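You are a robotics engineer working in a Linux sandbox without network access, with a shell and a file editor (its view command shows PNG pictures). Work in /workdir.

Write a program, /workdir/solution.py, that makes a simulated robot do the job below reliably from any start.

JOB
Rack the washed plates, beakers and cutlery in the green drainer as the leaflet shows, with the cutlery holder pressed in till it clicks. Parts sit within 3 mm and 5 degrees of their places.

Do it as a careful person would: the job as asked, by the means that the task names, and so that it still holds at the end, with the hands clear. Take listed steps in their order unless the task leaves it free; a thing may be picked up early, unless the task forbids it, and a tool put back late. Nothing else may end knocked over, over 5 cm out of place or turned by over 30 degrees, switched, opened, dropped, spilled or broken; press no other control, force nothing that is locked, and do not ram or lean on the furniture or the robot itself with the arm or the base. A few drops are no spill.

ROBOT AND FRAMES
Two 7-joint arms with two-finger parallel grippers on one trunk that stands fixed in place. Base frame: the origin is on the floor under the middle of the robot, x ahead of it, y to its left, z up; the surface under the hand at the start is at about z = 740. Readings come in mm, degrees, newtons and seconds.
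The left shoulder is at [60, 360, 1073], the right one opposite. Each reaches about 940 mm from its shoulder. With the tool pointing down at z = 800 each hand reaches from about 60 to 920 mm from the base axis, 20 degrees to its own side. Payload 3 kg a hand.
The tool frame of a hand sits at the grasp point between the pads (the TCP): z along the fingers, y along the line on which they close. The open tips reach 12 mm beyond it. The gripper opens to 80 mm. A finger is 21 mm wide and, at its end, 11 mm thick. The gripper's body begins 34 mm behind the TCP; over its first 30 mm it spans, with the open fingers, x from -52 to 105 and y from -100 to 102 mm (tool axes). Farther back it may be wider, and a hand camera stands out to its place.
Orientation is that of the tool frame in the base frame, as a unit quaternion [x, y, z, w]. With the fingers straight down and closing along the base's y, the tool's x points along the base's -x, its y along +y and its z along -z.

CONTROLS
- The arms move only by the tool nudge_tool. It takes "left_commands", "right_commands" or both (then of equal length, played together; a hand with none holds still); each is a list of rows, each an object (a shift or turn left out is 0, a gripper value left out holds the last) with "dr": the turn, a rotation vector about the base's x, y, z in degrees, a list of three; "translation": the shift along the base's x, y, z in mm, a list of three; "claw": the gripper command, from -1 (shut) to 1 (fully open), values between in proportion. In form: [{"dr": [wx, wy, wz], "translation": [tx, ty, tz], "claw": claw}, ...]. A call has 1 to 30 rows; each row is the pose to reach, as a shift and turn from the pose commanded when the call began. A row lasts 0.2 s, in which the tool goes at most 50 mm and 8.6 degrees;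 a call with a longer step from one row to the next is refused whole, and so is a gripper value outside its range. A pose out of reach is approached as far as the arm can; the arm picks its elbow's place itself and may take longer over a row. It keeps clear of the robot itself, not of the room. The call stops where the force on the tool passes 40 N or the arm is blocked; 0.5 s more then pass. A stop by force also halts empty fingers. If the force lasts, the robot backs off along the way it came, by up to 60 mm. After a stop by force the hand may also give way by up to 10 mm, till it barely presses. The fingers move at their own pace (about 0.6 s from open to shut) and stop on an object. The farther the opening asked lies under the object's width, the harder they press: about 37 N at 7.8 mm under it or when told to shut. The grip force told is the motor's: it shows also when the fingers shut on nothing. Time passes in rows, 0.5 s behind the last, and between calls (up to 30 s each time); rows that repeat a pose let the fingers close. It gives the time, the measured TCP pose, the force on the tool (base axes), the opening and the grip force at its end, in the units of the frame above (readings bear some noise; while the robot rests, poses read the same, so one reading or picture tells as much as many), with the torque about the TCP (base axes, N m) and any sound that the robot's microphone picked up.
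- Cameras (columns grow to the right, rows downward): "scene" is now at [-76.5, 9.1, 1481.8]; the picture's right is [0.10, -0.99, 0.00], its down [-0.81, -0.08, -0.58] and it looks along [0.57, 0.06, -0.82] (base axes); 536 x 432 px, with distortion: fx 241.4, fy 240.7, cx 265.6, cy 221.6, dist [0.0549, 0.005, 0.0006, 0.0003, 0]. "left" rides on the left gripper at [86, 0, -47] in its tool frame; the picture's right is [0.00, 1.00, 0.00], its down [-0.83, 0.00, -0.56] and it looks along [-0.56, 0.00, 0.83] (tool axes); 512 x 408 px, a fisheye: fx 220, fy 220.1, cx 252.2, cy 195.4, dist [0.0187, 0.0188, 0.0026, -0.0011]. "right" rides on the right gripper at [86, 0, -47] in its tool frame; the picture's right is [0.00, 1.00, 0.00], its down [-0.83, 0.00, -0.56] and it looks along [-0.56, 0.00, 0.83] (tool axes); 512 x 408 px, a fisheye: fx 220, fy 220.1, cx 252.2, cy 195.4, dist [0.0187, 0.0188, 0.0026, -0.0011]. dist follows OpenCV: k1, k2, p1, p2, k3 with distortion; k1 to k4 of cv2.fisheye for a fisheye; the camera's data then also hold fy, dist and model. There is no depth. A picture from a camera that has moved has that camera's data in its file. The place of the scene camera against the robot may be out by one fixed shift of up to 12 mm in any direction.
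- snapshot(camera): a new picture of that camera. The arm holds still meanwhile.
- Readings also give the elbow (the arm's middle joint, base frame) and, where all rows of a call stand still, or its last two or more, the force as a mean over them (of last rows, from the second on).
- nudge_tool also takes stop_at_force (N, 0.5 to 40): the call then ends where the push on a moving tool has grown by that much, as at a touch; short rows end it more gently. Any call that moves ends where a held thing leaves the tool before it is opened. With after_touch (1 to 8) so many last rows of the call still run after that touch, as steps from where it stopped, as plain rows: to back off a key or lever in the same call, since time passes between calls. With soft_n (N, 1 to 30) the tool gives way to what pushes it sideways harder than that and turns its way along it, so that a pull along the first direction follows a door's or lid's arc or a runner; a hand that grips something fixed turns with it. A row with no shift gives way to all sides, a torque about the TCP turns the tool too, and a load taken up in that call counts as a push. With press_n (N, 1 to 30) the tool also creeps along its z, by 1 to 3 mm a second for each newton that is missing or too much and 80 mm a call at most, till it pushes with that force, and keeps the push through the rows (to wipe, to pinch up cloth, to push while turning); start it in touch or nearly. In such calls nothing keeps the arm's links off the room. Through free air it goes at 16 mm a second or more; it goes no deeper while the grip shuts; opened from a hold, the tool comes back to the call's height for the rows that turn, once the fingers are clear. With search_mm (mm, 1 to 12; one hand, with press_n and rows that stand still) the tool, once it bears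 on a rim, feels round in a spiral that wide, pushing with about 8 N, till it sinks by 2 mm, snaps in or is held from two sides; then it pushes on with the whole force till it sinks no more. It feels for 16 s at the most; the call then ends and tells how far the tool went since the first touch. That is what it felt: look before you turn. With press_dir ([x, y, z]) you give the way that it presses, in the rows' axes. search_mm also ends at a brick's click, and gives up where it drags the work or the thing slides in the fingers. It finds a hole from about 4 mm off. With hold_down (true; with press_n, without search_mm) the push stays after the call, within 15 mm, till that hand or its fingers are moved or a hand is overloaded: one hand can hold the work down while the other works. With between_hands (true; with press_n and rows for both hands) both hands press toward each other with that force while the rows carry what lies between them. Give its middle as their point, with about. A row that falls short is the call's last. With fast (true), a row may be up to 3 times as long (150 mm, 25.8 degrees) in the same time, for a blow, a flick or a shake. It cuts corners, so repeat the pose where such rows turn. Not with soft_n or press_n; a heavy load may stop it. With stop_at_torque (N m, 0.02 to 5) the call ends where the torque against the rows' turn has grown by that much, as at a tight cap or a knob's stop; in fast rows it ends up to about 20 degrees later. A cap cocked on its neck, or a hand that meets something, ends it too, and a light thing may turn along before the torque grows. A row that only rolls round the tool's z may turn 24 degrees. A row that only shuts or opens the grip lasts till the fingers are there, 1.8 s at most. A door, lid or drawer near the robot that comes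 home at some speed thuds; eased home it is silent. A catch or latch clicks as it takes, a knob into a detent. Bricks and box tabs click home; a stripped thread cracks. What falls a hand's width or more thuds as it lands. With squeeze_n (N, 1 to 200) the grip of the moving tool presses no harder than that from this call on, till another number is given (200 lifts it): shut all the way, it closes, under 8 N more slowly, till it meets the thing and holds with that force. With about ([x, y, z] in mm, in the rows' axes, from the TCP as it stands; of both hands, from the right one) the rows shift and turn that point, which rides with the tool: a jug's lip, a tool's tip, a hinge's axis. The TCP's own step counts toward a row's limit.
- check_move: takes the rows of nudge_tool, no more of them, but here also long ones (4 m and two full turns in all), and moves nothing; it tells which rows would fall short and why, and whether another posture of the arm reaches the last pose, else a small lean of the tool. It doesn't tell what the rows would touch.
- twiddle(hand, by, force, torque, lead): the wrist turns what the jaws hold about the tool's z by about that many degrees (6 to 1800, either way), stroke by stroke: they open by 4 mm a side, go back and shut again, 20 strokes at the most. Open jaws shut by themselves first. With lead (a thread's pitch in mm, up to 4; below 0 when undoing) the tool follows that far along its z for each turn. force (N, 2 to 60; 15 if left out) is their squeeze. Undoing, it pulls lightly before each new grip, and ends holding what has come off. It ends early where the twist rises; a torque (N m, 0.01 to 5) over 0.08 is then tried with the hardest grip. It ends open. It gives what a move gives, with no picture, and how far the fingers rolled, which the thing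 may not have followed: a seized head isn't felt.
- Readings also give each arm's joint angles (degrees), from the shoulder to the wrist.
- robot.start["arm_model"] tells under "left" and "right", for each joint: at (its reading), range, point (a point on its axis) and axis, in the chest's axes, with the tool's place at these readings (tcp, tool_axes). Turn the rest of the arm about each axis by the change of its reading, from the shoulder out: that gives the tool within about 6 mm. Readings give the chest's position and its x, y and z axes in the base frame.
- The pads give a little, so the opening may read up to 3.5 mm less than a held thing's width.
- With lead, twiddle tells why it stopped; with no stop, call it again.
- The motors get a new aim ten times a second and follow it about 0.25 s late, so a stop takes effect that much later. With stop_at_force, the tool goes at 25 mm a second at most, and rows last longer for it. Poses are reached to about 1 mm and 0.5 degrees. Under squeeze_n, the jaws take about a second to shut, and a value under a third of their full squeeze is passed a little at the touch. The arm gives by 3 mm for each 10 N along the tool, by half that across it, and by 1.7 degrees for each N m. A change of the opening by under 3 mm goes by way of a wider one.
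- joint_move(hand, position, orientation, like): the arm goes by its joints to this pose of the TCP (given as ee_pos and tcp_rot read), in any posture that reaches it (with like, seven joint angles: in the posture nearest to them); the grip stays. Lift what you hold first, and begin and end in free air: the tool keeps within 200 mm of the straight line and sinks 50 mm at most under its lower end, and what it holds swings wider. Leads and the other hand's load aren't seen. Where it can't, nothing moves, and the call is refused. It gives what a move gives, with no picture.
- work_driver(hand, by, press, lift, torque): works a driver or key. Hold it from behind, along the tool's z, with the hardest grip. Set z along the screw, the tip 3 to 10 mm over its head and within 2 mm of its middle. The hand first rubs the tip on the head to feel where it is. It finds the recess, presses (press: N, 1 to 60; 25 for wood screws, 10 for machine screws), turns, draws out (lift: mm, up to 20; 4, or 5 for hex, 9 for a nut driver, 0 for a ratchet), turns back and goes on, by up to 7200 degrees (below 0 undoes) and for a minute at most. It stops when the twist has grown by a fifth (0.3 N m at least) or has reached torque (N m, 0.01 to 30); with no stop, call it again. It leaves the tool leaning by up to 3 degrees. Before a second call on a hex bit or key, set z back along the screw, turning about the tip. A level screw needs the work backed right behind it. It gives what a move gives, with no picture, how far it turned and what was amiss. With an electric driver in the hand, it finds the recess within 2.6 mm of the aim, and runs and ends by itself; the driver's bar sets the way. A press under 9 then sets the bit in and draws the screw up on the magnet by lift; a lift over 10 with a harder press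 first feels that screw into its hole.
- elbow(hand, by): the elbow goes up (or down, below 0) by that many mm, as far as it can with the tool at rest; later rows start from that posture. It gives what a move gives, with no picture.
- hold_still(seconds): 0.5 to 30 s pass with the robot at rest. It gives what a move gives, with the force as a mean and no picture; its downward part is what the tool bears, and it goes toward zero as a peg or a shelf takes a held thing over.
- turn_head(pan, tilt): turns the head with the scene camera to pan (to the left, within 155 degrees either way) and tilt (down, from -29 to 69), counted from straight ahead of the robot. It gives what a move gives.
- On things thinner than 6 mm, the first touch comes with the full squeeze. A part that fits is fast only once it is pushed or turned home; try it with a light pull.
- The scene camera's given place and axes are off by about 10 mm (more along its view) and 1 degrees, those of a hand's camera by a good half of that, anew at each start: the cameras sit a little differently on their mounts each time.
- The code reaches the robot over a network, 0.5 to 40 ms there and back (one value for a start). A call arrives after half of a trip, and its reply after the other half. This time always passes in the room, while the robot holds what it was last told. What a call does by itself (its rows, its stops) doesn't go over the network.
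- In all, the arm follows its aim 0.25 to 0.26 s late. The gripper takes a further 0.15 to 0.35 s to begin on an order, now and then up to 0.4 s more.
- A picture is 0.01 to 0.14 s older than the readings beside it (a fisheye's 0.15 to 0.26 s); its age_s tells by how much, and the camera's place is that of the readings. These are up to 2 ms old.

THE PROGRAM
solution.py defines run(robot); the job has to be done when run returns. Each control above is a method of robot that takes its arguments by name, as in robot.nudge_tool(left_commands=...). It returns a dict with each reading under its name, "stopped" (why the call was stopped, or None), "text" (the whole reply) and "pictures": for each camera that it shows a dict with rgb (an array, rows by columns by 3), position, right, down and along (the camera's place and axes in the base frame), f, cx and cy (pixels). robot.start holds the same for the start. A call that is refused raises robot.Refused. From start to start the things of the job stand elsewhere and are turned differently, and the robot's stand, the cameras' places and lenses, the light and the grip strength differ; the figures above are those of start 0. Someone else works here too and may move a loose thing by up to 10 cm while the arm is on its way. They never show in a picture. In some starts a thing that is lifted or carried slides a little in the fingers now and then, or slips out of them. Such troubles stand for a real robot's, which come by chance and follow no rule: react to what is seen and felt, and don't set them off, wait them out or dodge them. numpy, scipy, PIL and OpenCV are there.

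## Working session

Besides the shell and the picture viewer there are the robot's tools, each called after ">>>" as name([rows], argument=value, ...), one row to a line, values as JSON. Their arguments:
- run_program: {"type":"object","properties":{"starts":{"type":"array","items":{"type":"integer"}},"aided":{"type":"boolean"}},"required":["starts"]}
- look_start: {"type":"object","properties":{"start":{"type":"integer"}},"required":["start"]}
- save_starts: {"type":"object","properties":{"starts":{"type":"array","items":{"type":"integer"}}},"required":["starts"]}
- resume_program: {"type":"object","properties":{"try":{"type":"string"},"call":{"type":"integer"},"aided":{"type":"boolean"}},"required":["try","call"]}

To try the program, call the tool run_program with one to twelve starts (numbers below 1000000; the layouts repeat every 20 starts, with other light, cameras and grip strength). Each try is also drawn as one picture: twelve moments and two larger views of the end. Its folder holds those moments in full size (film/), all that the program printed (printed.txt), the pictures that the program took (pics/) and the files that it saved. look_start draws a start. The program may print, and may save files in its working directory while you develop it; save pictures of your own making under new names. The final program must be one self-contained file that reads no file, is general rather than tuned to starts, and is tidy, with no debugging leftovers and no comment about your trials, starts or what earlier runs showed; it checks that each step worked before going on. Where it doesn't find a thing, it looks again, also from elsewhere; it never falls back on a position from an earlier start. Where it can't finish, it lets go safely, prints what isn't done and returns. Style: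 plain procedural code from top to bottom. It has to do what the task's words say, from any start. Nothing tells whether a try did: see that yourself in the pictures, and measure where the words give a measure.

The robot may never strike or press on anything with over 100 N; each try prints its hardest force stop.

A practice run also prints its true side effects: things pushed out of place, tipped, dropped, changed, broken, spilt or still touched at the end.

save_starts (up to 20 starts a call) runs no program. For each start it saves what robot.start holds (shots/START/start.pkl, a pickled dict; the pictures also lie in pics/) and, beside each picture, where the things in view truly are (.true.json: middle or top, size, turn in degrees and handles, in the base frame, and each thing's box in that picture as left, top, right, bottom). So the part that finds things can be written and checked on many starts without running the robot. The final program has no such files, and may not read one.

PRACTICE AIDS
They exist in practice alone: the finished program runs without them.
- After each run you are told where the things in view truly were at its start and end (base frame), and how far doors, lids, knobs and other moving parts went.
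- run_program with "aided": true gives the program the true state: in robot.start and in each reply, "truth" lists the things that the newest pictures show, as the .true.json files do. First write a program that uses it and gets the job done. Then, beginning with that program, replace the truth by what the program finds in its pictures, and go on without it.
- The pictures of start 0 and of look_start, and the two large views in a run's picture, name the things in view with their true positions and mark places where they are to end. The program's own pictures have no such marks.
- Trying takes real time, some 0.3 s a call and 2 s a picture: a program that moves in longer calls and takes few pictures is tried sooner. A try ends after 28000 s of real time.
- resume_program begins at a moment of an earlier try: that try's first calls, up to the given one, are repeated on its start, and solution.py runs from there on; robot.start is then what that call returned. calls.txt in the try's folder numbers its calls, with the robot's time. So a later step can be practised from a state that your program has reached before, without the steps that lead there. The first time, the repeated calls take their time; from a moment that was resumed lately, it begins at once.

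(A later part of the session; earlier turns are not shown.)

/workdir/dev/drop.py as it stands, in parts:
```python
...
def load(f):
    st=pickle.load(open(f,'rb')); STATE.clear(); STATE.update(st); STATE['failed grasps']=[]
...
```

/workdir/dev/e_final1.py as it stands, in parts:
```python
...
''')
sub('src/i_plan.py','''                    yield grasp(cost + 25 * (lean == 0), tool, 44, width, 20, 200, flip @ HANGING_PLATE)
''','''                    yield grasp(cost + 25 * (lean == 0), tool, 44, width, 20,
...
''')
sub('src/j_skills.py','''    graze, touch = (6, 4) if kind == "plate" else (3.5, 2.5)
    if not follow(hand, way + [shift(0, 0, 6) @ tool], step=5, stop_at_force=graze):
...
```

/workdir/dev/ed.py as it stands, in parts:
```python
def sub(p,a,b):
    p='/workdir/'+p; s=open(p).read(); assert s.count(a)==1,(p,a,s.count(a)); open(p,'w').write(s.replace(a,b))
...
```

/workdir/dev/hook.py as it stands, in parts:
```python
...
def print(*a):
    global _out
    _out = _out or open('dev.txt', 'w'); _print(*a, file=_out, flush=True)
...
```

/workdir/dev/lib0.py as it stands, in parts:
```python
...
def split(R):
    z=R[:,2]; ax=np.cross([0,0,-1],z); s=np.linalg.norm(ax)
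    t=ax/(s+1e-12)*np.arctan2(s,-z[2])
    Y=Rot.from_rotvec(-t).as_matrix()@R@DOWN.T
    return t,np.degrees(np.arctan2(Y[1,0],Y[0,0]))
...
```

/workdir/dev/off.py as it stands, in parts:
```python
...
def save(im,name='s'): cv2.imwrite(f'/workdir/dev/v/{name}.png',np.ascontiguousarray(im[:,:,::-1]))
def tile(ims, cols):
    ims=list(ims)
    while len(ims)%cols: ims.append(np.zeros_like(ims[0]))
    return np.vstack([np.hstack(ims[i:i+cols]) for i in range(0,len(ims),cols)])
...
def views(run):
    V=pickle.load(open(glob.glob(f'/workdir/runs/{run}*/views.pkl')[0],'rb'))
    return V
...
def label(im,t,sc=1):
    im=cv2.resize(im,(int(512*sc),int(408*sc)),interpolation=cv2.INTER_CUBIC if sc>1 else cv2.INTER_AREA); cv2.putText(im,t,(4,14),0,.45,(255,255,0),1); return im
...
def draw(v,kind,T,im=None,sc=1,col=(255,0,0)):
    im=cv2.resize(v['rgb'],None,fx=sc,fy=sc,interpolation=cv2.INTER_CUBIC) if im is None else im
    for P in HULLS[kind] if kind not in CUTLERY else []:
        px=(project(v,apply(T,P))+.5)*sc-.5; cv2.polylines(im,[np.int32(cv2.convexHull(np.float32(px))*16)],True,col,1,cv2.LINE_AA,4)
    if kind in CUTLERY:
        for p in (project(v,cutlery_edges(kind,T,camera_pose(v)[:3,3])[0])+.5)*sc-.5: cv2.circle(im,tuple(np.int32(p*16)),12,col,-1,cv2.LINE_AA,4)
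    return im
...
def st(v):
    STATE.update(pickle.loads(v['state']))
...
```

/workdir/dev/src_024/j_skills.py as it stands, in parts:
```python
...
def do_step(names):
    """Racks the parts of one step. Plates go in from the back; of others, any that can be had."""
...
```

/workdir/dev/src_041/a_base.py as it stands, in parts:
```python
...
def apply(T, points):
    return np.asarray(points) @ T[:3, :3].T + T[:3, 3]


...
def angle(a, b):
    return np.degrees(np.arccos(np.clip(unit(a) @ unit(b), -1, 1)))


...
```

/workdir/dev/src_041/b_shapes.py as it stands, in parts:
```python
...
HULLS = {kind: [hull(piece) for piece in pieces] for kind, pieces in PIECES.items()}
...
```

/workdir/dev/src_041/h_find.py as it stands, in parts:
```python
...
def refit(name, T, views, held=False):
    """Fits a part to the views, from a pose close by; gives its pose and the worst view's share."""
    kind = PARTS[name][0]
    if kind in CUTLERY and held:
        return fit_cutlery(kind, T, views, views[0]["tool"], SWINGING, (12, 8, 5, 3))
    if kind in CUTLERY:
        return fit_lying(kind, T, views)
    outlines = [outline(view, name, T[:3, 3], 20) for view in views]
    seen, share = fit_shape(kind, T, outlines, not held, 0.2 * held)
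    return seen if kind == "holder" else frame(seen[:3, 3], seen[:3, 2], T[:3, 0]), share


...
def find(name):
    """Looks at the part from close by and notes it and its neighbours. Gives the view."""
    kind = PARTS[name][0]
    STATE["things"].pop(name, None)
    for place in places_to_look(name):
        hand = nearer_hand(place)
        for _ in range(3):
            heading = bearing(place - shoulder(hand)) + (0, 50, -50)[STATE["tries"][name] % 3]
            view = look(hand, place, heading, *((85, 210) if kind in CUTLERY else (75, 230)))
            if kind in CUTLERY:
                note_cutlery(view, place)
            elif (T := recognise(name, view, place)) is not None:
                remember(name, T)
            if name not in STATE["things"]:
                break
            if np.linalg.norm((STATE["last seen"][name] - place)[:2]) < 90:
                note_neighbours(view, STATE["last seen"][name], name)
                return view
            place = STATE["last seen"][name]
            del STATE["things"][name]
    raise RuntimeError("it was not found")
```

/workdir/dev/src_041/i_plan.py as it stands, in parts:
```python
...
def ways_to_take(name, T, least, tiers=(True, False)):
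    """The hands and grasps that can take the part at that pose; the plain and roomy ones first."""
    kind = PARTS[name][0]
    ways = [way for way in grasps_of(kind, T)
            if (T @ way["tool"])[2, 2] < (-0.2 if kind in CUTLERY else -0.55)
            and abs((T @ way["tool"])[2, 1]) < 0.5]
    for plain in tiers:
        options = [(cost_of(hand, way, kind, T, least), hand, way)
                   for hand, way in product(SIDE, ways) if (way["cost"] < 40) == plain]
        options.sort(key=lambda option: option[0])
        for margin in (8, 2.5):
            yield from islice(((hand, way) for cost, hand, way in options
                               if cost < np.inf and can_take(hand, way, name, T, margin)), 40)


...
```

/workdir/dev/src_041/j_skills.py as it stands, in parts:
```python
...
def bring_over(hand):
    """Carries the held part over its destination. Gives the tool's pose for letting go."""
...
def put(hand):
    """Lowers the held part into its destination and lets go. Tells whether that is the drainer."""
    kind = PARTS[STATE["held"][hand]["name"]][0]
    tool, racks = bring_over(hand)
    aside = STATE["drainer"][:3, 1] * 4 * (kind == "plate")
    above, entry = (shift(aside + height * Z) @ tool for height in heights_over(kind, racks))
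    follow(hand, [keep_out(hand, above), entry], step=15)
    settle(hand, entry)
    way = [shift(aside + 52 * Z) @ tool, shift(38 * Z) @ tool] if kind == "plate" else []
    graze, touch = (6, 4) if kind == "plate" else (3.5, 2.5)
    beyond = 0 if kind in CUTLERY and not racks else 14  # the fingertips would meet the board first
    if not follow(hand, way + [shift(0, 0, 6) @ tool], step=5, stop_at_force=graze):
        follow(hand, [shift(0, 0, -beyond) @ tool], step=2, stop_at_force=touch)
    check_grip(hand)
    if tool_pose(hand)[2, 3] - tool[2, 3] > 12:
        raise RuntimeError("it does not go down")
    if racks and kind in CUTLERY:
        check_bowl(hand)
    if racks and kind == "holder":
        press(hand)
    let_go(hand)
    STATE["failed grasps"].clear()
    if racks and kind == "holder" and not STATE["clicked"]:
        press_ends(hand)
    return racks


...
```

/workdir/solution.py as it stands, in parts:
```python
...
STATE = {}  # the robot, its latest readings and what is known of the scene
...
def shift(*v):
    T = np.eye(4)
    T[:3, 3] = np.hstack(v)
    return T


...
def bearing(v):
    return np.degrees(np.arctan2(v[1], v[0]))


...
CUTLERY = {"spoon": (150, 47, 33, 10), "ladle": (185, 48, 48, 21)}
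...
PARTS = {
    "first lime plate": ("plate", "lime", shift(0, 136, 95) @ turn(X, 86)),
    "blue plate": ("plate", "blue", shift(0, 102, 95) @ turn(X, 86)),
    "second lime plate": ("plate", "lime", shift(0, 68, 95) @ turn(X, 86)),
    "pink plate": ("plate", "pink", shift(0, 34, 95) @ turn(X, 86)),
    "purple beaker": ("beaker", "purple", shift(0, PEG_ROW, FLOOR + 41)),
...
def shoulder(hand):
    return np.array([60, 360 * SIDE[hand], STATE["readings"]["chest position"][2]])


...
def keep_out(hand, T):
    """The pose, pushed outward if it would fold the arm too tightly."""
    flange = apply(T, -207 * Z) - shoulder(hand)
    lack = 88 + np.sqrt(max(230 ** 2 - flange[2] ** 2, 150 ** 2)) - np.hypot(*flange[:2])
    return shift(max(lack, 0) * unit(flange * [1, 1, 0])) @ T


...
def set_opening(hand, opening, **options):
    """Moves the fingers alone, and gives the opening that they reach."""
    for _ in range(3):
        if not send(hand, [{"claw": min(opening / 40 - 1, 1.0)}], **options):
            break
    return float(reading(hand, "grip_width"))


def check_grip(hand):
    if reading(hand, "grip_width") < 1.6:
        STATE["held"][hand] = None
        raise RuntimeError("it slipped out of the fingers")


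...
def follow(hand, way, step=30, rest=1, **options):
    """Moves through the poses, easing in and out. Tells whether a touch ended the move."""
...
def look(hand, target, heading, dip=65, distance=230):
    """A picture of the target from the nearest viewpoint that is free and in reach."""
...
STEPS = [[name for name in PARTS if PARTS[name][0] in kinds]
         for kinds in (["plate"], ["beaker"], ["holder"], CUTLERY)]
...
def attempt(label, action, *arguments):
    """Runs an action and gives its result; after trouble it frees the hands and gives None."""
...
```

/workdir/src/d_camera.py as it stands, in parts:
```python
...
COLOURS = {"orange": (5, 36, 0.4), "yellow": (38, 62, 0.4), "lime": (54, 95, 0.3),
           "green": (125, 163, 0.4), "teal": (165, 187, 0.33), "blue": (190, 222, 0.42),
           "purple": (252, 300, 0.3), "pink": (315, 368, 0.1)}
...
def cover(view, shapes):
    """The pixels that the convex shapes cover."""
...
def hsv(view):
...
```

View /workdir/dev/v/s.png

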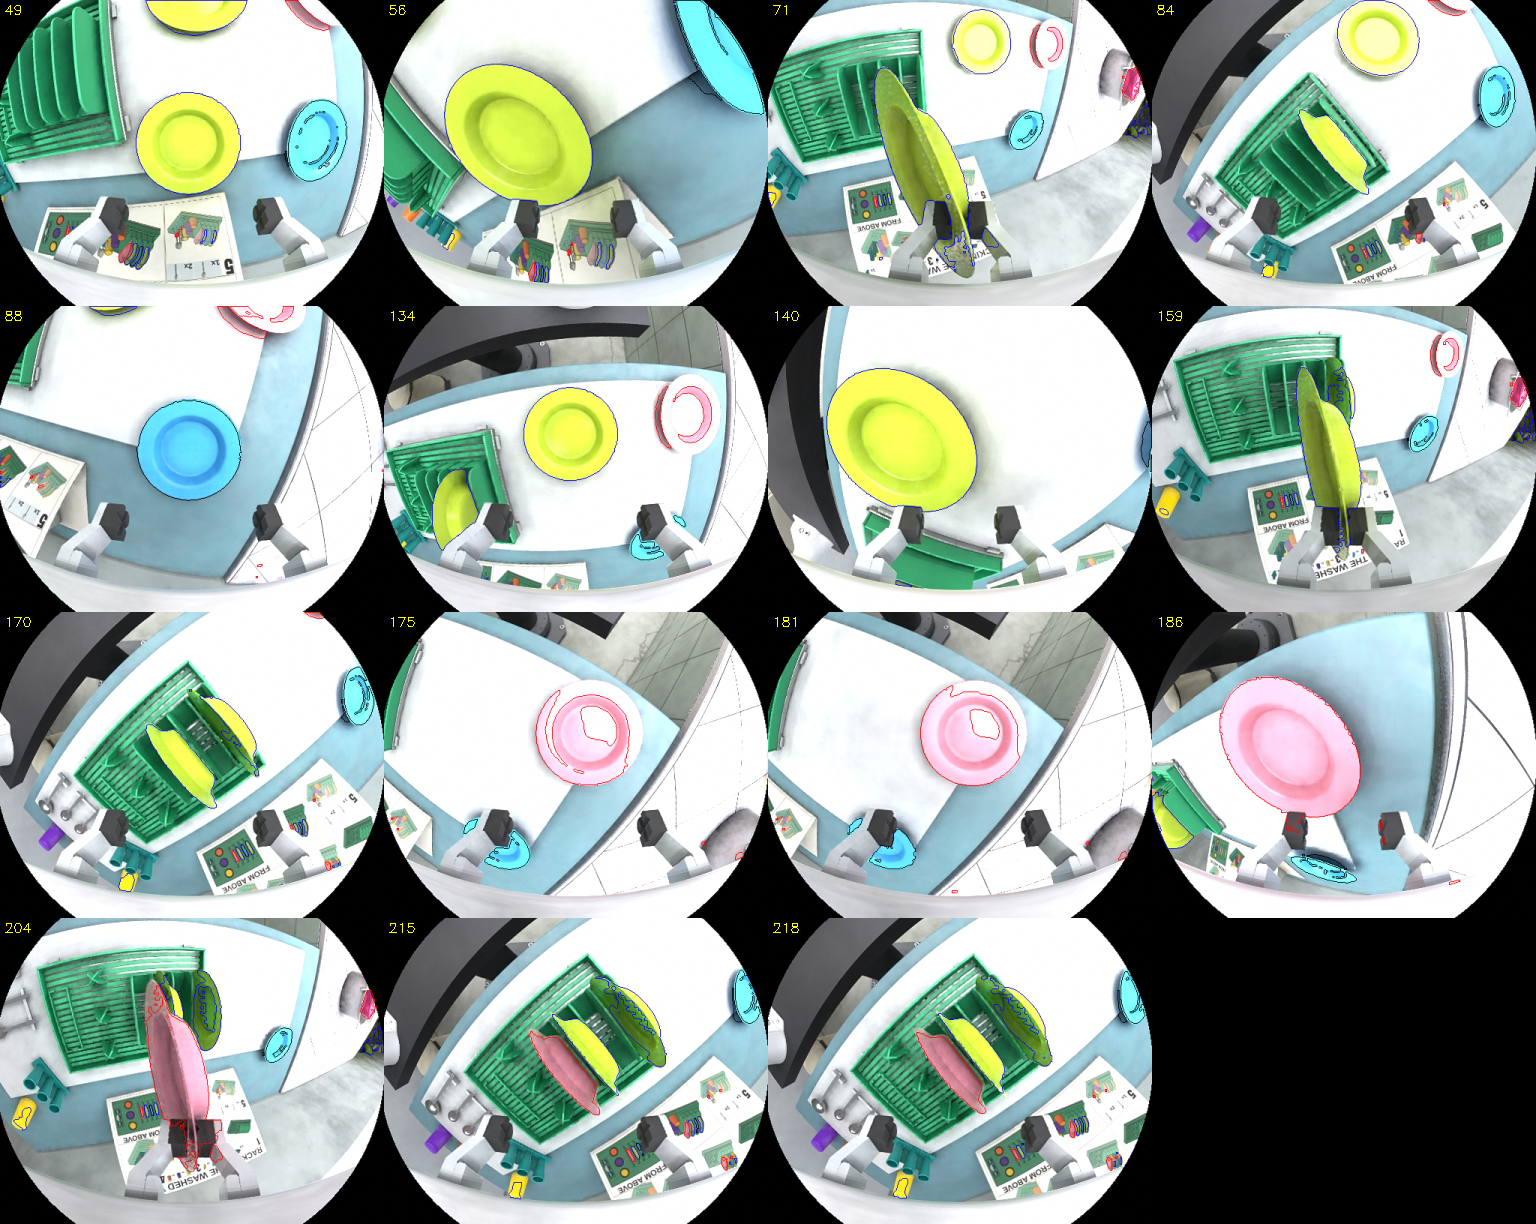

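```bash
cd /workdir; python - <<'E'
exec(open('dev/ed.py').read())
sub('src/i_plan.py','''            and abs((T @ way["tool"])[2, 1]) < 0.5]''','''            and (kind == "plate" or abs((T @ way["tool"])[2, 1]) < 0.5)]''')
sub('src/j_skills.py','''    follow(hand, [keep_out(hand, above), entry], step=15)
''','''    if follow(hand, [keep_out(hand, above), entry], step=10, stop_at_force=8):
        raise RuntimeError("something is in its way")
''')
sub('src/h_find.py','''    kind = PARTS[name][0]
    STATE["things"].pop(name, None)
''','''    kind = PARTS[name][0]
    swing, distance = ((0, 230), (50, 230), (-50, 180), (25, 170))[STATE["tries"][name] % 4]
    STATE["things"].pop(name, None)
''')
sub('src/h_find.py','''            heading = bearing(place - shoulder(hand)) + (0, 50, -50)[STATE["tries"][name] % 3]
            view = look(hand, place, heading, *((85, 210) if kind in CUTLERY else (75, 230)))
''','''            heading = bearing(place - shoulder(hand)) + swing
            view = look(hand, place, heading, *((85, 210) if kind in CUTLERY else (75, distance)))
''')
E
cat > dev/dropper.py <<'E'


# ---- dev: let go of each plate once over the drainer, and stop after the plates
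_put = put; DROPPED = set(); RNG = np.random.default_rng(int(_time.time() * 1000) % 100000)
def put(hand):
    name = STATE['held'][hand]['name']
    if name in DROPPED or name not in ('first lime plate', 'second lime plate', 'pink plate'): return _put(hand)
    DROPPED.add(name); tool, racks = bring_over(hand); h = RNG.uniform(75, 165)
    follow(hand, [keep_out(hand, shift(0, 4, h) @ tool)], step=15); print(f'   DROP {name} from {h:.0f}')
    set_opening(hand, 30); set_opening(hand, 0); check_grip(hand)
def do_job():
    for _ in range(2):
        do_step(STEPS[0]); attempt('review', review)
E
./build.sh dev/hook.py dev/dropper.py; python -c "import ast;ast.parse(open('solution.py').read())"
```

```text
(no output)
```

>>> run_program(starts=[303,304,220,314,241,249], aided=true)

```text
start 303: the program ran to its end; ended at 341 s after 237 calls; force stops 0; side effects: none; picture: runs/043_start303/film.png
truly, at the start (base frame, mm): small plate middle [365.0, 345.0, 763.0], turned -90.0 degrees; small plate middle [568.0, 561.0, 763.0], turned -167.0 degrees; small plate middle [545.0, 345.0, 763.0], turned -90.0 degrees; small plate middle [365.0, 525.0, 763.0], turned -90.0 degrees; beaker middle [572.0, -389.0, 781.0], turned 39.0 degrees; beaker middle [679.0, -331.0, 781.0], turned -164.0 degrees; beaker middle [692.0, -124.0, 781.0], turned -142.0 degrees; rice spoon middle [440.0, -205.0, 755.0], turned 26.0 degrees; rice spoon middle [383.0, -205.0, 755.0], turned 26.0 degrees; small ladle middle [320.0, -223.0, 761.0], turned 100.0 degrees; cutlery holder middle [513.0, -220.0, 788.0], turned 0.0 degrees; drainer leaflet middle [776.0, 173.0, 873.0], turned -90.0 degrees; dish drainer middle [455.0, 75.0, 794.0], turned -90.0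 degrees; long draining board middle [455.0, 140.0, 754.0], turned -90.0 degrees
truly, at the end (base frame, mm): small plate middle [455.0, 143.0, 846.0], turned -175.0 degrees; small plate middle [455.0, 177.0, 846.0], turned -178.0 degrees; small plate middle [455.0, 211.0, 845.0], turned -5.0 degrees; small plate middle [455.0, 109.0, 846.0], turned -176.0 degrees; beaker middle [572.0, -389.0, 781.0], turned 39.0 degrees; beaker middle [679.0, -331.0, 781.0], turned -164.0 degrees; beaker middle [692.0, -124.0, 781.0], turned -142.0 degrees; rice spoon middle [440.0, -205.0, 755.0], turned 27.0 degrees; rice spoon middle [383.0, -205.0, 755.0], turned 27.0 degrees; small ladle middle [320.0, -223.0, 761.0], turned 100.0 degrees; cutlery holder middle [513.0, -220.0, 788.0], turned 0.0 degrees
real 452 cpu 21 racked 4

start 304: the program ran to its end; ended at 383 s after 263 calls; force stops 0; side effects: none; picture: runs/043_start304/film.png
truly, at the start (base frame, mm): small plate middle [361.0, 325.0, 763.0], turned 178.0 degrees; small plate middle [617.0, 509.0, 763.0], turned -53.0 degrees; small plate middle [594.0, 281.0, 763.0], turned 179.0 degrees; small plate middle [337.0, 553.0, 763.0], turned -57.0 degrees; beaker middle [484.0, -424.0, 781.0], turned 89.0 degrees; beaker middle [394.0, -428.0, 781.0], turned -134.0 degrees; beaker middle [677.0, -356.0, 781.0], turned -150.0 degrees; rice spoon middle [440.0, -255.0, 755.0], turned 27.0 degrees; rice spoon middle [383.0, -255.0, 755.0], turned 27.0 degrees; small ladle middle [320.0, -273.0, 761.0], turned 101.0 degrees; cutlery holder middle [595.0, -215.0, 788.0], turned -74.0 degrees; drainer leaflet middle [795.0, 125.0, 873.0], turned -88.0 degrees; dish drainer middle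 [455.0, 25.0, 794.0], turned -90.0 degrees; long draining board middle [455.0, 90.0, 754.0], turned -90.0 degrees
truly, at the end (base frame, mm): small plate middle [361.0, 325.0, 763.0], turned 178.0 degrees; small plate middle [455.0, 127.0, 845.0], turned -3.0 degrees; small plate middle [455.0, 161.0, 845.0], turned -179.0 degrees; small plate middle [455.0, 58.0, 844.0], turned -2.0 degrees; beaker middle [484.0, -424.0, 781.0], turned 89.0 degrees; beaker middle [394.0, -428.0, 781.0], turned -134.0 degrees; beaker middle [677.0, -356.0, 781.0], turned -150.0 degrees; rice spoon middle [440.0, -255.0, 755.0], turned 27.0 degrees; rice spoon middle [383.0, -255.0, 755.0], turned 27.0 degrees; small ladle middle [320.0, -273.0, 761.0], turned 100.0 degrees; cutlery holder middle [595.0, -215.0, 788.0], turned -74.0 degrees
real 523 cpu 38 racked 3

start 220: the program ran to its end; ended at 301 s after 210 calls; force stops 0; side effects: none; picture: runs/043_start220/film.png
truly, at the start (base frame, mm): small plate middle [315.0, 295.0, 763.0], turned -90.0 degrees; small plate middle [561.0, 502.0, 763.0], turned 109.0 degrees; small plate middle [495.0, 295.0, 763.0], turned -90.0 degrees; small plate middle [322.0, 549.0, 763.0], turned -2.0 degrees; beaker middle [358.0, -415.0, 787.0], turned 136.0 degrees; beaker middle [615.0, -359.0, 781.0], turned 126.0 degrees; beaker middle [581.0, -156.0, 791.0], turned 21.0 degrees; rice spoon middle [390.0, -255.0, 755.0], turned 27.0 degrees; rice spoon middle [333.0, -255.0, 755.0], turned 27.0 degrees; small ladle middle [270.0, -273.0, 761.0], turned 101.0 degrees; cutlery holder middle [465.0, -240.0, 788.0], turned -179.0 degrees; dish drainer middle [405.0, 25.0, 794.0], turned -90.0 degrees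; long draining board middle [405.0, 90.0, 754.0], turned -90.0 degrees; drainer leaflet middle [761.0, 166.0, 873.0], turned -86.0 degrees
truly, at the end (base frame, mm): small plate middle [315.0, 295.0, 763.0], turned -90.0 degrees; small plate middle [405.0, 127.0, 845.0], turned 175.0 degrees; small plate middle [405.0, 161.0, 845.0], turned -5.0 degrees; small plate middle [405.0, 59.0, 844.0], turned 3.0 degrees; beaker middle [358.0, -415.0, 787.0], turned 136.0 degrees; beaker middle [615.0, -359.0, 781.0], turned 126.0 degrees; beaker middle [581.0, -156.0, 791.0], turned 21.0 degrees; rice spoon middle [390.0, -255.0, 755.0], turned 27.0 degrees; rice spoon middle [333.0, -255.0, 755.0], turned 27.0 degrees; small ladle middle [270.0, -272.0, 761.0], turned 100.0 degrees; cutlery holder middle [465.0, -240.0, 788.0], turned -179.0 degrees
real 414 cpu 29 racked 3

start 314: the program ran to its end; ended at 356 s after 251 calls; force stops 0; side effects: none; picture: runs/043_start314/film.png
truly, at the start (base frame, mm): small plate middle [365.0, 345.0, 763.0], turned -90.0 degrees; small plate middle [598.0, 590.0, 763.0], turned -163.0 degrees; small plate middle [545.0, 345.0, 763.0], turned -90.0 degrees; small plate middle [389.0, 542.0, 763.0], turned 13.0 degrees; beaker middle [593.0, -220.0, 791.0], turned -90.0 degrees; beaker middle [660.0, -371.0, 781.0], turned -26.0 degrees; beaker middle [677.0, -152.0, 781.0], turned 161.0 degrees; rice spoon middle [440.0, -205.0, 755.0], turned 27.0 degrees; rice spoon middle [383.0, -205.0, 755.0], turned 27.0 degrees; small ladle middle [320.0, -223.0, 761.0], turned 101.0 degrees; cutlery holder middle [513.0, -220.0, 788.0], turned 0.0 degrees; long draining board middle [455.0, 140.0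, 754.0], turned -90.0 degrees; dish drainer middle [455.0, 75.0, 794.0], turned -90.0 degrees; drainer leaflet middle [784.0, 154.0, 873.0], turned -97.0 degrees
truly, at the end (base frame, mm): small plate middle [455.0, 143.0, 846.0], turned -9.0 degrees; small plate middle [455.0, 177.0, 846.0], turned -178.0 degrees; small plate middle [455.0, 211.0, 846.0], turned -168.0 degrees; small plate middle [455.0, 109.0, 846.0], turned 1.0 degrees; beaker middle [593.0, -220.0, 791.0], turned -90.0 degrees; beaker middle [660.0, -371.0, 781.0], turned -26.0 degrees; beaker middle [677.0, -152.0, 781.0], turned 161.0 degrees; rice spoon middle [440.0, -205.0, 755.0], turned 27.0 degrees; rice spoon middle [383.0, -205.0, 755.0], turned 27.0 degrees; small ladle middle [320.0, -223.0, 761.0], turned 100.0 degrees; cutlery holder middle [513.0, -220.0, 788.0], turned 0.0 degrees
real 494 cpu 22 racked 4

start 241: the program ran to its end; ended at 397 s after 285 calls; force stops 0; side effects: none; picture: runs/043_start241/film.png
truly, at the start (base frame, mm): small plate middle [415.0, 295.0, 763.0], turned -90.0 degrees; small plate middle [676.0, 488.0, 763.0], turned 3.0 degrees; small plate middle [626.0, 312.0, 763.0], turned -180.0 degrees; small plate middle [457.0, 523.0, 763.0], turned -51.0 degrees; beaker middle [735.0, -205.0, 781.0], turned 10.0 degrees; beaker middle [561.0, -283.0, 791.0], turned 18.0 degrees; beaker middle [708.0, 8.0, 787.0], turned -122.0 degrees; rice spoon middle [490.0, -255.0, 755.0], turned 27.0 degrees; rice spoon middle [433.0, -255.0, 755.0], turned 27.0 degrees; small ladle middle [370.0, -273.0, 761.0], turned 101.0 degrees; cutlery holder middle [492.0, -367.0, 788.0], turned -88.0 degrees; dish drainer middle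 [505.0, 25.0, 794.0], turned -90.0 degrees; long draining board middle [505.0, 90.0, 754.0], turned -90.0 degrees; drainer leaflet middle [862.0, 155.0, 873.0], turned -90.0 degrees
truly, at the end (base frame, mm): small plate middle [505.0, 93.0, 846.0], turned -176.0 degrees; small plate middle [505.0, 127.0, 844.0], turned 3.0 degrees; small plate middle [505.0, 161.0, 846.0], turned 178.0 degrees; small plate middle [505.0, 59.0, 846.0], turned 0.0 degrees; beaker middle [735.0, -205.0, 781.0], turned 10.0 degrees; beaker middle [561.0, -283.0, 791.0], turned 18.0 degrees; beaker middle [708.0, 8.0, 787.0], turned -122.0 degrees; rice spoon middle [490.0, -255.0, 755.0], turned 27.0 degrees; rice spoon middle [433.0, -255.0, 755.0], turned 27.0 degrees; small ladle middle [370.0, -273.0, 761.0], turned 100.0 degrees; cutlery holder middle [492.0, -367.0, 788.0], turned -88.0 degrees
real 545 cpu 26 racked 4

start 249: the program ran to its end; ended at 384 s after 285 calls; force stops 0; side effects: none; picture: runs/043_start249/film.png
truly, at the start (base frame, mm): small plate middle [401.0, 294.0, 763.0], turned 108.0 degrees; small plate middle [622.0, 506.0, 763.0], turned -29.0 degrees; small plate middle [607.0, 280.0, 763.0], turned 1.0 degrees; small plate middle [380.0, 512.0, 763.0], turned -49.0 degrees; beaker middle [620.0, -483.0, 781.0], turned 84.0 degrees; beaker middle [734.0, -272.0, 781.0], turned -169.0 degrees; beaker middle [736.0, -358.0, 781.0], turned 176.0 degrees; rice spoon middle [490.0, -305.0, 755.0], turned 26.0 degrees; rice spoon middle [433.0, -305.0, 755.0], turned 26.0 degrees; small ladle middle [370.0, -323.0, 761.0], turned 100.0 degrees; cutlery holder middle [593.0, -311.0, 788.0], turned 106.0 degrees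; drainer leaflet middle [836.0, 105.0, 873.0], turned -94.0 degrees; dish drainer middle [505.0, -25.0, 794.0], turned -90.0 degrees; long draining board middle [505.0, 40.0, 754.0], turned -90.0 degrees
truly, at the end (base frame, mm): small plate middle [505.0, 43.0, 844.0], turned 174.0 degrees; small plate middle [505.0, 77.0, 845.0], turned -1.0 degrees; small plate middle [505.0, 111.0, 846.0], turned -2.0 degrees; small plate middle [505.0, 9.0, 846.0], turned -4.0 degrees; beaker middle [620.0, -483.0, 781.0], turned 84.0 degrees; beaker middle [734.0, -272.0, 781.0], turned -169.0 degrees; beaker middle [736.0, -358.0, 781.0], turned 176.0 degrees; rice spoon middle [490.0, -305.0, 755.0], turned 27.0 degrees; rice spoon middle [433.0, -305.0, 755.0], turned 27.0 degrees; small ladle middle [370.0, -322.0, 761.0], turned 100.0 degrees; cutlery holder middle [593.0, -311.0, 788.0], turned 106.0 degrees
real 508 cpu 22 racked 4
```

```bash
cd /workdir; for s in 304 220 303 314 241 249; do echo "#### $s"; grep -v "hand: shift\|^drainer\|heard: thud" runs/043_start$s/dev.txt | sed 's/ q \[[^]]*\]//' | cut -c1-110 ; done
```

```text
#### 304
== first lime plate call 36 t 47
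   grasp left at [593.4 280.3 762. ] tilt 1/-82 cost 0 comfort 146 0.4s
first lime plate: it is no longer where it was
== first lime plate call 48 t 71
   grasp left at [554.4 326.8 763.1] tilt 0/167 cost 0 comfort 148 0.4s
   DROP first lime plate from 107
first lime plate: it slipped out of the fingers
== first lime plate call 74 t 109
first lime plate: the hand met something
== first lime plate call 86 t 127
   grasp left at [458.  147.4 845.5] tilt 108/-91 cost 0 comfort 146 0.1s
first lime plate: it is no longer where it was
== first lime plate call 104 t 149
   grasp left at [455.2 148.7 845.7] tilt 107/-90 cost 0 comfort 60 0.1s
== blue plate call 136 t 196
   grasp left at [616.4 508.8 761.2] tilt 2/-63 cost 0 comfort 146 0.3s
== second lime plate call 170 t 250
second lime plate: there is no way to take it
== second lime plate call 175 t 259
second lime plate: there is no way to take it
== second lime plate call 180 t 268
second lime plate: there is no way to take it
== second lime plate call 185 t 278
second lime plate: there is no way to take it
== pink plate call 190 t 288
   grasp left at [336.  553.3 764.6] tilt 4/89 cost 0 comfort 134 0.5s
   DROP pink plate from 138
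pink plate: it slipped out of the fingers
== pink plate call 214 t 322
   grasp left at [454.7  57.5 844. ] tilt 85/-90 cost 0 comfort 145 0.1s
Not done: second lime plate, purple beaker, yellow beaker, orange beaker, cutlery holder, far spoon, near spoo
#### 220
== first lime plate call 37 t 52
   grasp left at [494.8 294.8 763.5] tilt 1/47 cost 25 comfort 130 0.6s
   DROP first lime plate from 150
first lime plate: it slipped out of the fingers
== first lime plate call 63 t 93
   grasp left at [404.9 164.7 846.6] tilt 94/-90 cost 0 comfort 149 0.1s
first lime plate: it is no longer where it was
== first lime plate call 81 t 115
== blue plate call 85 t 119
   grasp left at [560.5 501.3 762.9] tilt 1/1 cost 0 comfort 145 0.4s
== second lime plate call 116 t 169
second lime plate: there is no way to take it
== second lime plate call 121 t 177
second lime plate: there is no way to take it
== second lime plate call 126 t 186
second lime plate: there is no way to take it
== second lime plate call 131 t 194
second lime plate: there is no way to take it
== pink plate call 136 t 203
   grasp left at [321.5 548.7 762.5] tilt 1/140 cost 0 comfort 113 0.3s
   DROP pink plate from 76
pink plate: it slipped out of the fingers
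== pink plate call 162 t 240
   grasp left at [404.1  60.2 845.8] tilt 89/-88 cost 0 comfort 145 0.1s
Not done: second lime plate, purple beaker, yellow beaker, orange beaker, cutlery holder, far spoon, near spoo
#### 303
== first lime plate call 37 t 49
   grasp left at [544.5 345.  762.2] tilt 1/80 cost 25 comfort 142 0.4s
   DROP first lime plate from 137
first lime plate: it slipped out of the fingers
== first lime plate call 65 t 91
   grasp left at [463.5 317.  777. ] tilt 20/-12 cost 0 comfort 148 0.4s
== blue plate call 97 t 144
   grasp left at [567.7 560.3 762.2] tilt 1/-3 cost 0 comfort 148 0.3s
== second lime plate call 129 t 195
   grasp left at [361.2 335.  762.3] tilt 1/-69 cost 0 comfort 30 0.3s
   DROP second lime plate from 78
second lime plate: it slipped out of the fingers
== second lime plate call 154 t 234
   grasp left at [451.2 139.6 843.8] tilt 84/-90 cost 0 comfort 134 0.1s
second lime plate: it is no longer where it was
== second lime plate call 173 t 260
== pink plate call 177 t 264
   grasp left at [413.6 486.4 762.9] tilt 0/-7 cost 0 comfort 58 0.4s
   DROP pink plate from 118
pink plate: it slipped out of the fingers
== pink plate call 204 t 302
   grasp left at [447.  103.1 843.1] tilt 83/-90 cost 0 comfort 125 0.2s
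pink plate: it is no longer where it was
== pink plate call 223 t 327
Not done: purple beaker, yellow beaker, orange beaker, cutlery holder, far spoon, near spoon, ladle
#### 314
== first lime plate call 37 t 54
   grasp left at [544.5 345.1 763.1] tilt 1/-8 cost 0 comfort 115 0.5s
   DROP first lime plate from 107
first lime plate: it slipped out of the fingers
== first lime plate call 64 t 95
   grasp left at [456.9 213.8 845.9] tilt 92/-92 cost 0 comfort 144 0.1s
== blue plate call 96 t 140
   grasp left at [598.  589.6 762. ] tilt 1/57 cost 0 comfort 143 0.3s
== second lime plate call 129 t 194
   grasp left at [364.1 346.  763.2] tilt 1/-61 cost 0 comfort 39 0.4s
   DROP second lime plate from 146
second lime plate: it slipped out of the fingers
== second lime plate call 155 t 230
   grasp left at [450.  139.1 844.2] tilt 84/-90 cost 0 comfort 136 0.2s
== pink plate call 191 t 280
   grasp left at [388.7 542.1 763.1] tilt 1/5 cost 0 comfort 149 0.6s
   DROP pink plate from 154
pink plate: it slipped out of the fingers
== pink plate call 217 t 316
   grasp left at [453.  102.7 843.2] tilt 82/-89 cost 0 comfort 33 0.1s
pink plate: it is no longer where it was
== pink plate call 237 t 342
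Not done: purple beaker, yellow beaker, orange beaker, cutlery holder, far spoon, near spoon, ladle
#### 241
== first lime plate call 36 t 50
   grasp left at [625.3 310.7 761.5] tilt 2/-77 cost 0 comfort 130 0.9s
   DROP first lime plate from 92
first lime plate: it slipped out of the fingers
== first lime plate call 66 t 95
first lime plate: there is no way to take it
== first lime plate call 78 t 114
   grasp left at [504.8 161.2 844.8] tilt 86/-90 cost 0 comfort 149 0.1s
== blue plate call 120 t 170
   grasp left at [674.9 486.9 762.8] tilt 1/-3 cost 0 comfort 90 0.4s
== second lime plate call 152 t 220
   grasp left at [414.5 294.7 762.9] tilt 1/-73 cost 0 comfort 30 0.4s
   DROP second lime plate from 113
second lime plate: it slipped out of the fingers
== second lime plate call 180 t 259
   grasp left at [505.4  95.  845.9] tilt 91/-89 cost 0 comfort 144 0.2s
second lime plate: it is no longer where it was
== second lime plate call 202 t 284
== pink plate call 206 t 289
   grasp left at [457.  522.5 762.8] tilt 1/25 cost 0 comfort 147 0.4s
   DROP pink plate from 165
pink plate: it slipped out of the fingers
== pink plate call 233 t 327
   grasp right at [500.7  25.2 839.4] tilt 73/-90 cost 0 comfort 148 0.1s
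Not done: purple beaker, yellow beaker, orange beaker, cutlery holder, far spoon, near spoon, ladle
#### 249
== first lime plate call 37 t 50
   grasp left at [606.4 280.2 762.8] tilt 1/-6 cost 0 comfort 121 0.3s
   DROP first lime plate from 75
first lime plate: it slipped out of the fingers
== first lime plate call 66 t 91
   grasp left at [504.7 114.6 846.3] tilt 93/-88 cost 0 comfort 148 0.1s
== blue plate call 106 t 142
   grasp left at [621.7 506.2 762.1] tilt 1/36 cost 0 comfort 142 0.4s
== second lime plate call 139 t 193
   grasp left at [400.3 294.  762.7] tilt 1/-59 cost 0 comfort 91 0.3s
   DROP second lime plate from 145
second lime plate: it slipped out of the fingers
== second lime plate call 164 t 226
   grasp left at [506.2  44.5 845.7] tilt 90/-92 cost 0 comfort 141 0.2s
second lime plate: it is no longer where it was
== second lime plate call 186 t 251
== pink plate call 190 t 255
   grasp left at [379.5 511.9 762.2] tilt 1/149 cost 0 comfort 135 0.4s
   DROP pink plate from 116
pink plate: it slipped out of the fingers
== pink plate call 213 t 290
   grasp left at [505.2  13.1 846.2] tilt 93/-87 cost 0 comfort 123 0.1s
Not done: purple beaker, yellow beaker, orange beaker, cutlery holder, far spoon, near spoon, ladle
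```

```bash
cd /workdir; cat > dev/q6.py <<'E'
exec(open('/workdir/dev/off.py').read())
ims=[]
for run,calls in (('043_start304',(170,190)),('043_start220',(116,136))):
    V=views(run)
    for i,v in enumerate(V):
        if calls[0]<v['call']<=calls[1]+6:
            nxt=pickle.loads(V[i+1]['state'])['things']; im=v['rgb'].copy(); st(v); v.pop('hsv',None)
            for n,(k,T) in nxt.items():
                if k=='plate': im=draw(v,k,T,im)
            print(run,v['call'],v['tag'],{n[:8]:(T[:3,3].round().tolist(),round(angle(T[:3,2],Z))) for n,(k,T) in nxt.items() if n in('second lime plate','pink plate') or k in('beaker','holder')})
            ims.append(label(im,str(v['call']),.75))
save(tile(ims[:12],4))
E
python dev/q6.py
```

```text
043_start304 173 second lime plate look<find {'yellow b': ([389.0, 323.0, 786.0], 79)}
043_start304 178 second lime plate look<find {'yellow b': ([389.0, 323.0, 786.0], 79)}
043_start304 183 second lime plate look<find {'yellow b': ([389.0, 323.0, 786.0], 79)}
043_start304 188 second lime plate look<find {'yellow b': ([389.0, 323.0, 786.0], 79), 'second l': ([360.0, 324.0, 763.0], 0)}
043_start304 193 pink plate look<find {'yellow b': ([389.0, 323.0, 786.0], 79), 'second l': ([360.0, 324.0, 763.0], 0), 'pink pla': ([336.0, 553.0, 765.0], 4)}
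043_start220 119 second lime plate look<find {'yellow b': ([308.0, 258.0, 787.0], 111), 'pink pla': ([329.0, 544.0, 770.0], 8)}
043_start220 124 second lime plate look<find {'yellow b': ([308.0, 258.0, 787.0], 111), 'pink pla': ([329.0, 544.0, 770.0], 8)}
043_start220 129 second lime plate look<find {'yellow b': ([308.0, 258.0, 787.0], 111), 'pink pla': ([322.0, 544.0, 771.0], 175)}
043_start220 134 second lime plate look<find {'yellow b': ([308.0, 258.0, 787.0], 111), 'second l': ([315.0, 295.0, 763.0], 1)}
043_start220 139 pink plate look<find {'yellow b': ([308.0, 258.0, 787.0], 111), 'second l': ([315.0, 295.0, 763.0], 1), 'pink pla': ([322.0, 549.0, 762.0], 1)}
```

View /workdir/dev/v/s.png

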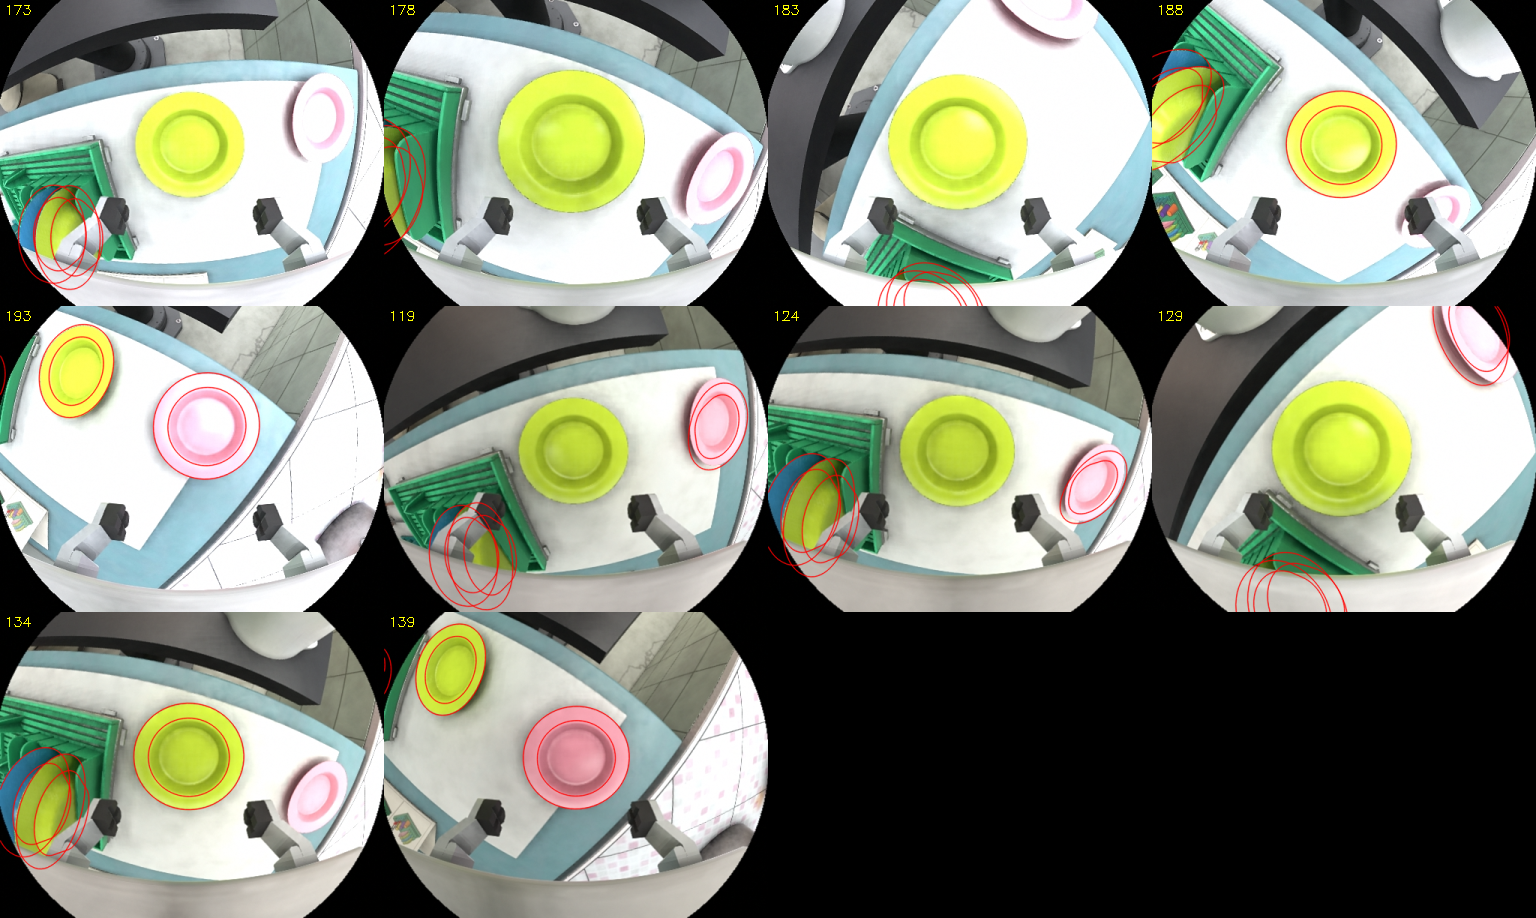

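```bash
cd /workdir; cat > dev/q7.py <<'E'
exec(open('/workdir/dev/off.py').read())
from collections import defaultdict
np.set_printoptions(precision=1,suppress=True,linewidth=200)
R=defaultdict(list)
for f in sorted(glob.glob('/workdir/runs/0[34]*/views.pkl')):
    V=pickle.load(open(f,'rb'))
    for v in V:
        name=' '.join(v['tag'].split(' ')[:-1])
        if name not in PARTS or not PARTS[name][1] or 'state' not in v: continue
        st(v); v.pop('hsv',None); kind,colour,_=PARTS[name]; how=v['tag'].split(' ')[-1].split('<')[0]
        if how=='approach' and name in STATE['things']: T=STATE['things'][name][1]
        elif how=='measure_in_hand': T=v['tool']@STATE['held'][v['camera']]['pose']
        else: continue
        m=cv2.erode(np.uint8(cover(v,[apply(T,p) for p in HULLS[kind]])),np.ones((15,15),np.uint8))>0; H=hsv(v)
        m&=(H[...,2]<.96)&(H[...,1]>COLOURS[colour][2])&(H[...,2]>.1)
        h=H[m][:,0]; c=np.mean(COLOURS[colour][:2]); h=(h-c+180)%360-180+c; h=h[abs(h-c)<45]
        if len(h)>200: R[colour,how].append(np.percentile(h,[3,50,97]))
for k in sorted(R):
    a=np.array(R[k]); print(k,len(a),COLOURS[k[0]][:2],'p3',np.percentile(a[:,0],[0,5,50]),'median',np.percentile(a[:,1],[0,2,50,98,100]),'p97',np.percentile(a[:,2],[50,95,100]))
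E
time python dev/q7.py
```

```text
('blue', 'approach') 45 (190, 222) p3 [202.6 202.7 203.3] median [203.4 203.5 204.4 206.2 206.5] p97 [206.8 208.3 208.6]
('blue', 'measure_in_hand') 45 (190, 222) p3 [185.5 189.5 194.1] median [203.8 203.9 204.3 205.6 206.1] p97 [206.3 207.7 208.1]
('lime', 'approach') 101 (54, 95) p3 [58.3 64.9 68.5] median [ 68.   68.2  69.3  93.8 100.8] p97 [ 71.8 105.9 117.9]
('lime', 'measure_in_hand') 95 (54, 95) p3 [51.5 65.1 67.3] median [68.  68.3 69.2 71.5 71.9] p97 [81.  85.9 98.7]
('orange', 'approach') 50 (5, 36) p3 [14.4 16.2 18.8] median [21.2 21.3 22.4 23.5 23.5] p97 [23.9 25.8 26.1]
('orange', 'measure_in_hand') 49 (5, 36) p3 [11.3 15.2 16. ] median [17.4 20.6 21.5 23.2 23.5] p97 [23.8 24.6 25.1]
('pink', 'approach') 64 (315, 368) p3 [326.7 339.1 344.2] median [340.7 341.8 345.7 370.3 376.2] p97 [348.  382.8 385.8]
('pink', 'measure_in_hand') 47 (315, 368) p3 [341.2 341.6 343.8] median [344.1 344.3 348.2 351.3 352.3] p97 [371.  376.5 378.8]
('purple', 'approach') 57 (252, 300) p3 [246.  256.4 263.6] median [265.5 265.6 267.8 271.  271.5] p97 [270.8 275.8 291.3]
('purple', 'measure_in_hand') 51 (252, 300) p3 [253.5 261.  262.7] median [265.8 265.9 269.2 273.7 273.8] p97 [271.6 275.9 276.5]
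('teal', 'approach') 85 (165, 187) p3 [156.5 161.4 174.7] median [172.2 174.7 177.9 179.9 180.6] p97 [180.  182.  184.7]
('teal', 'measure_in_hand') 144 (165, 187) p3 [142.4 164.  171.5] median [174.3 175.  177.6 179.1 180.7] p97 [180.  180.9 184.2]
('yellow', 'approach') 55 (38, 62) p3 [43.4 43.6 45.7] median [46.2 46.4 48.2 49.7 50.5] p97 [49.5 57.7 58.4]
('yellow', 'measure_in_hand') 67 (38, 62) p3 [41.2 42.1 43.6] median [45.8 46.2 47.6 49.2 49.3] p97 [49.2 50.6 50.8]
real	0m16.026s
user	0m8.462s
sys	0m3.226s
```

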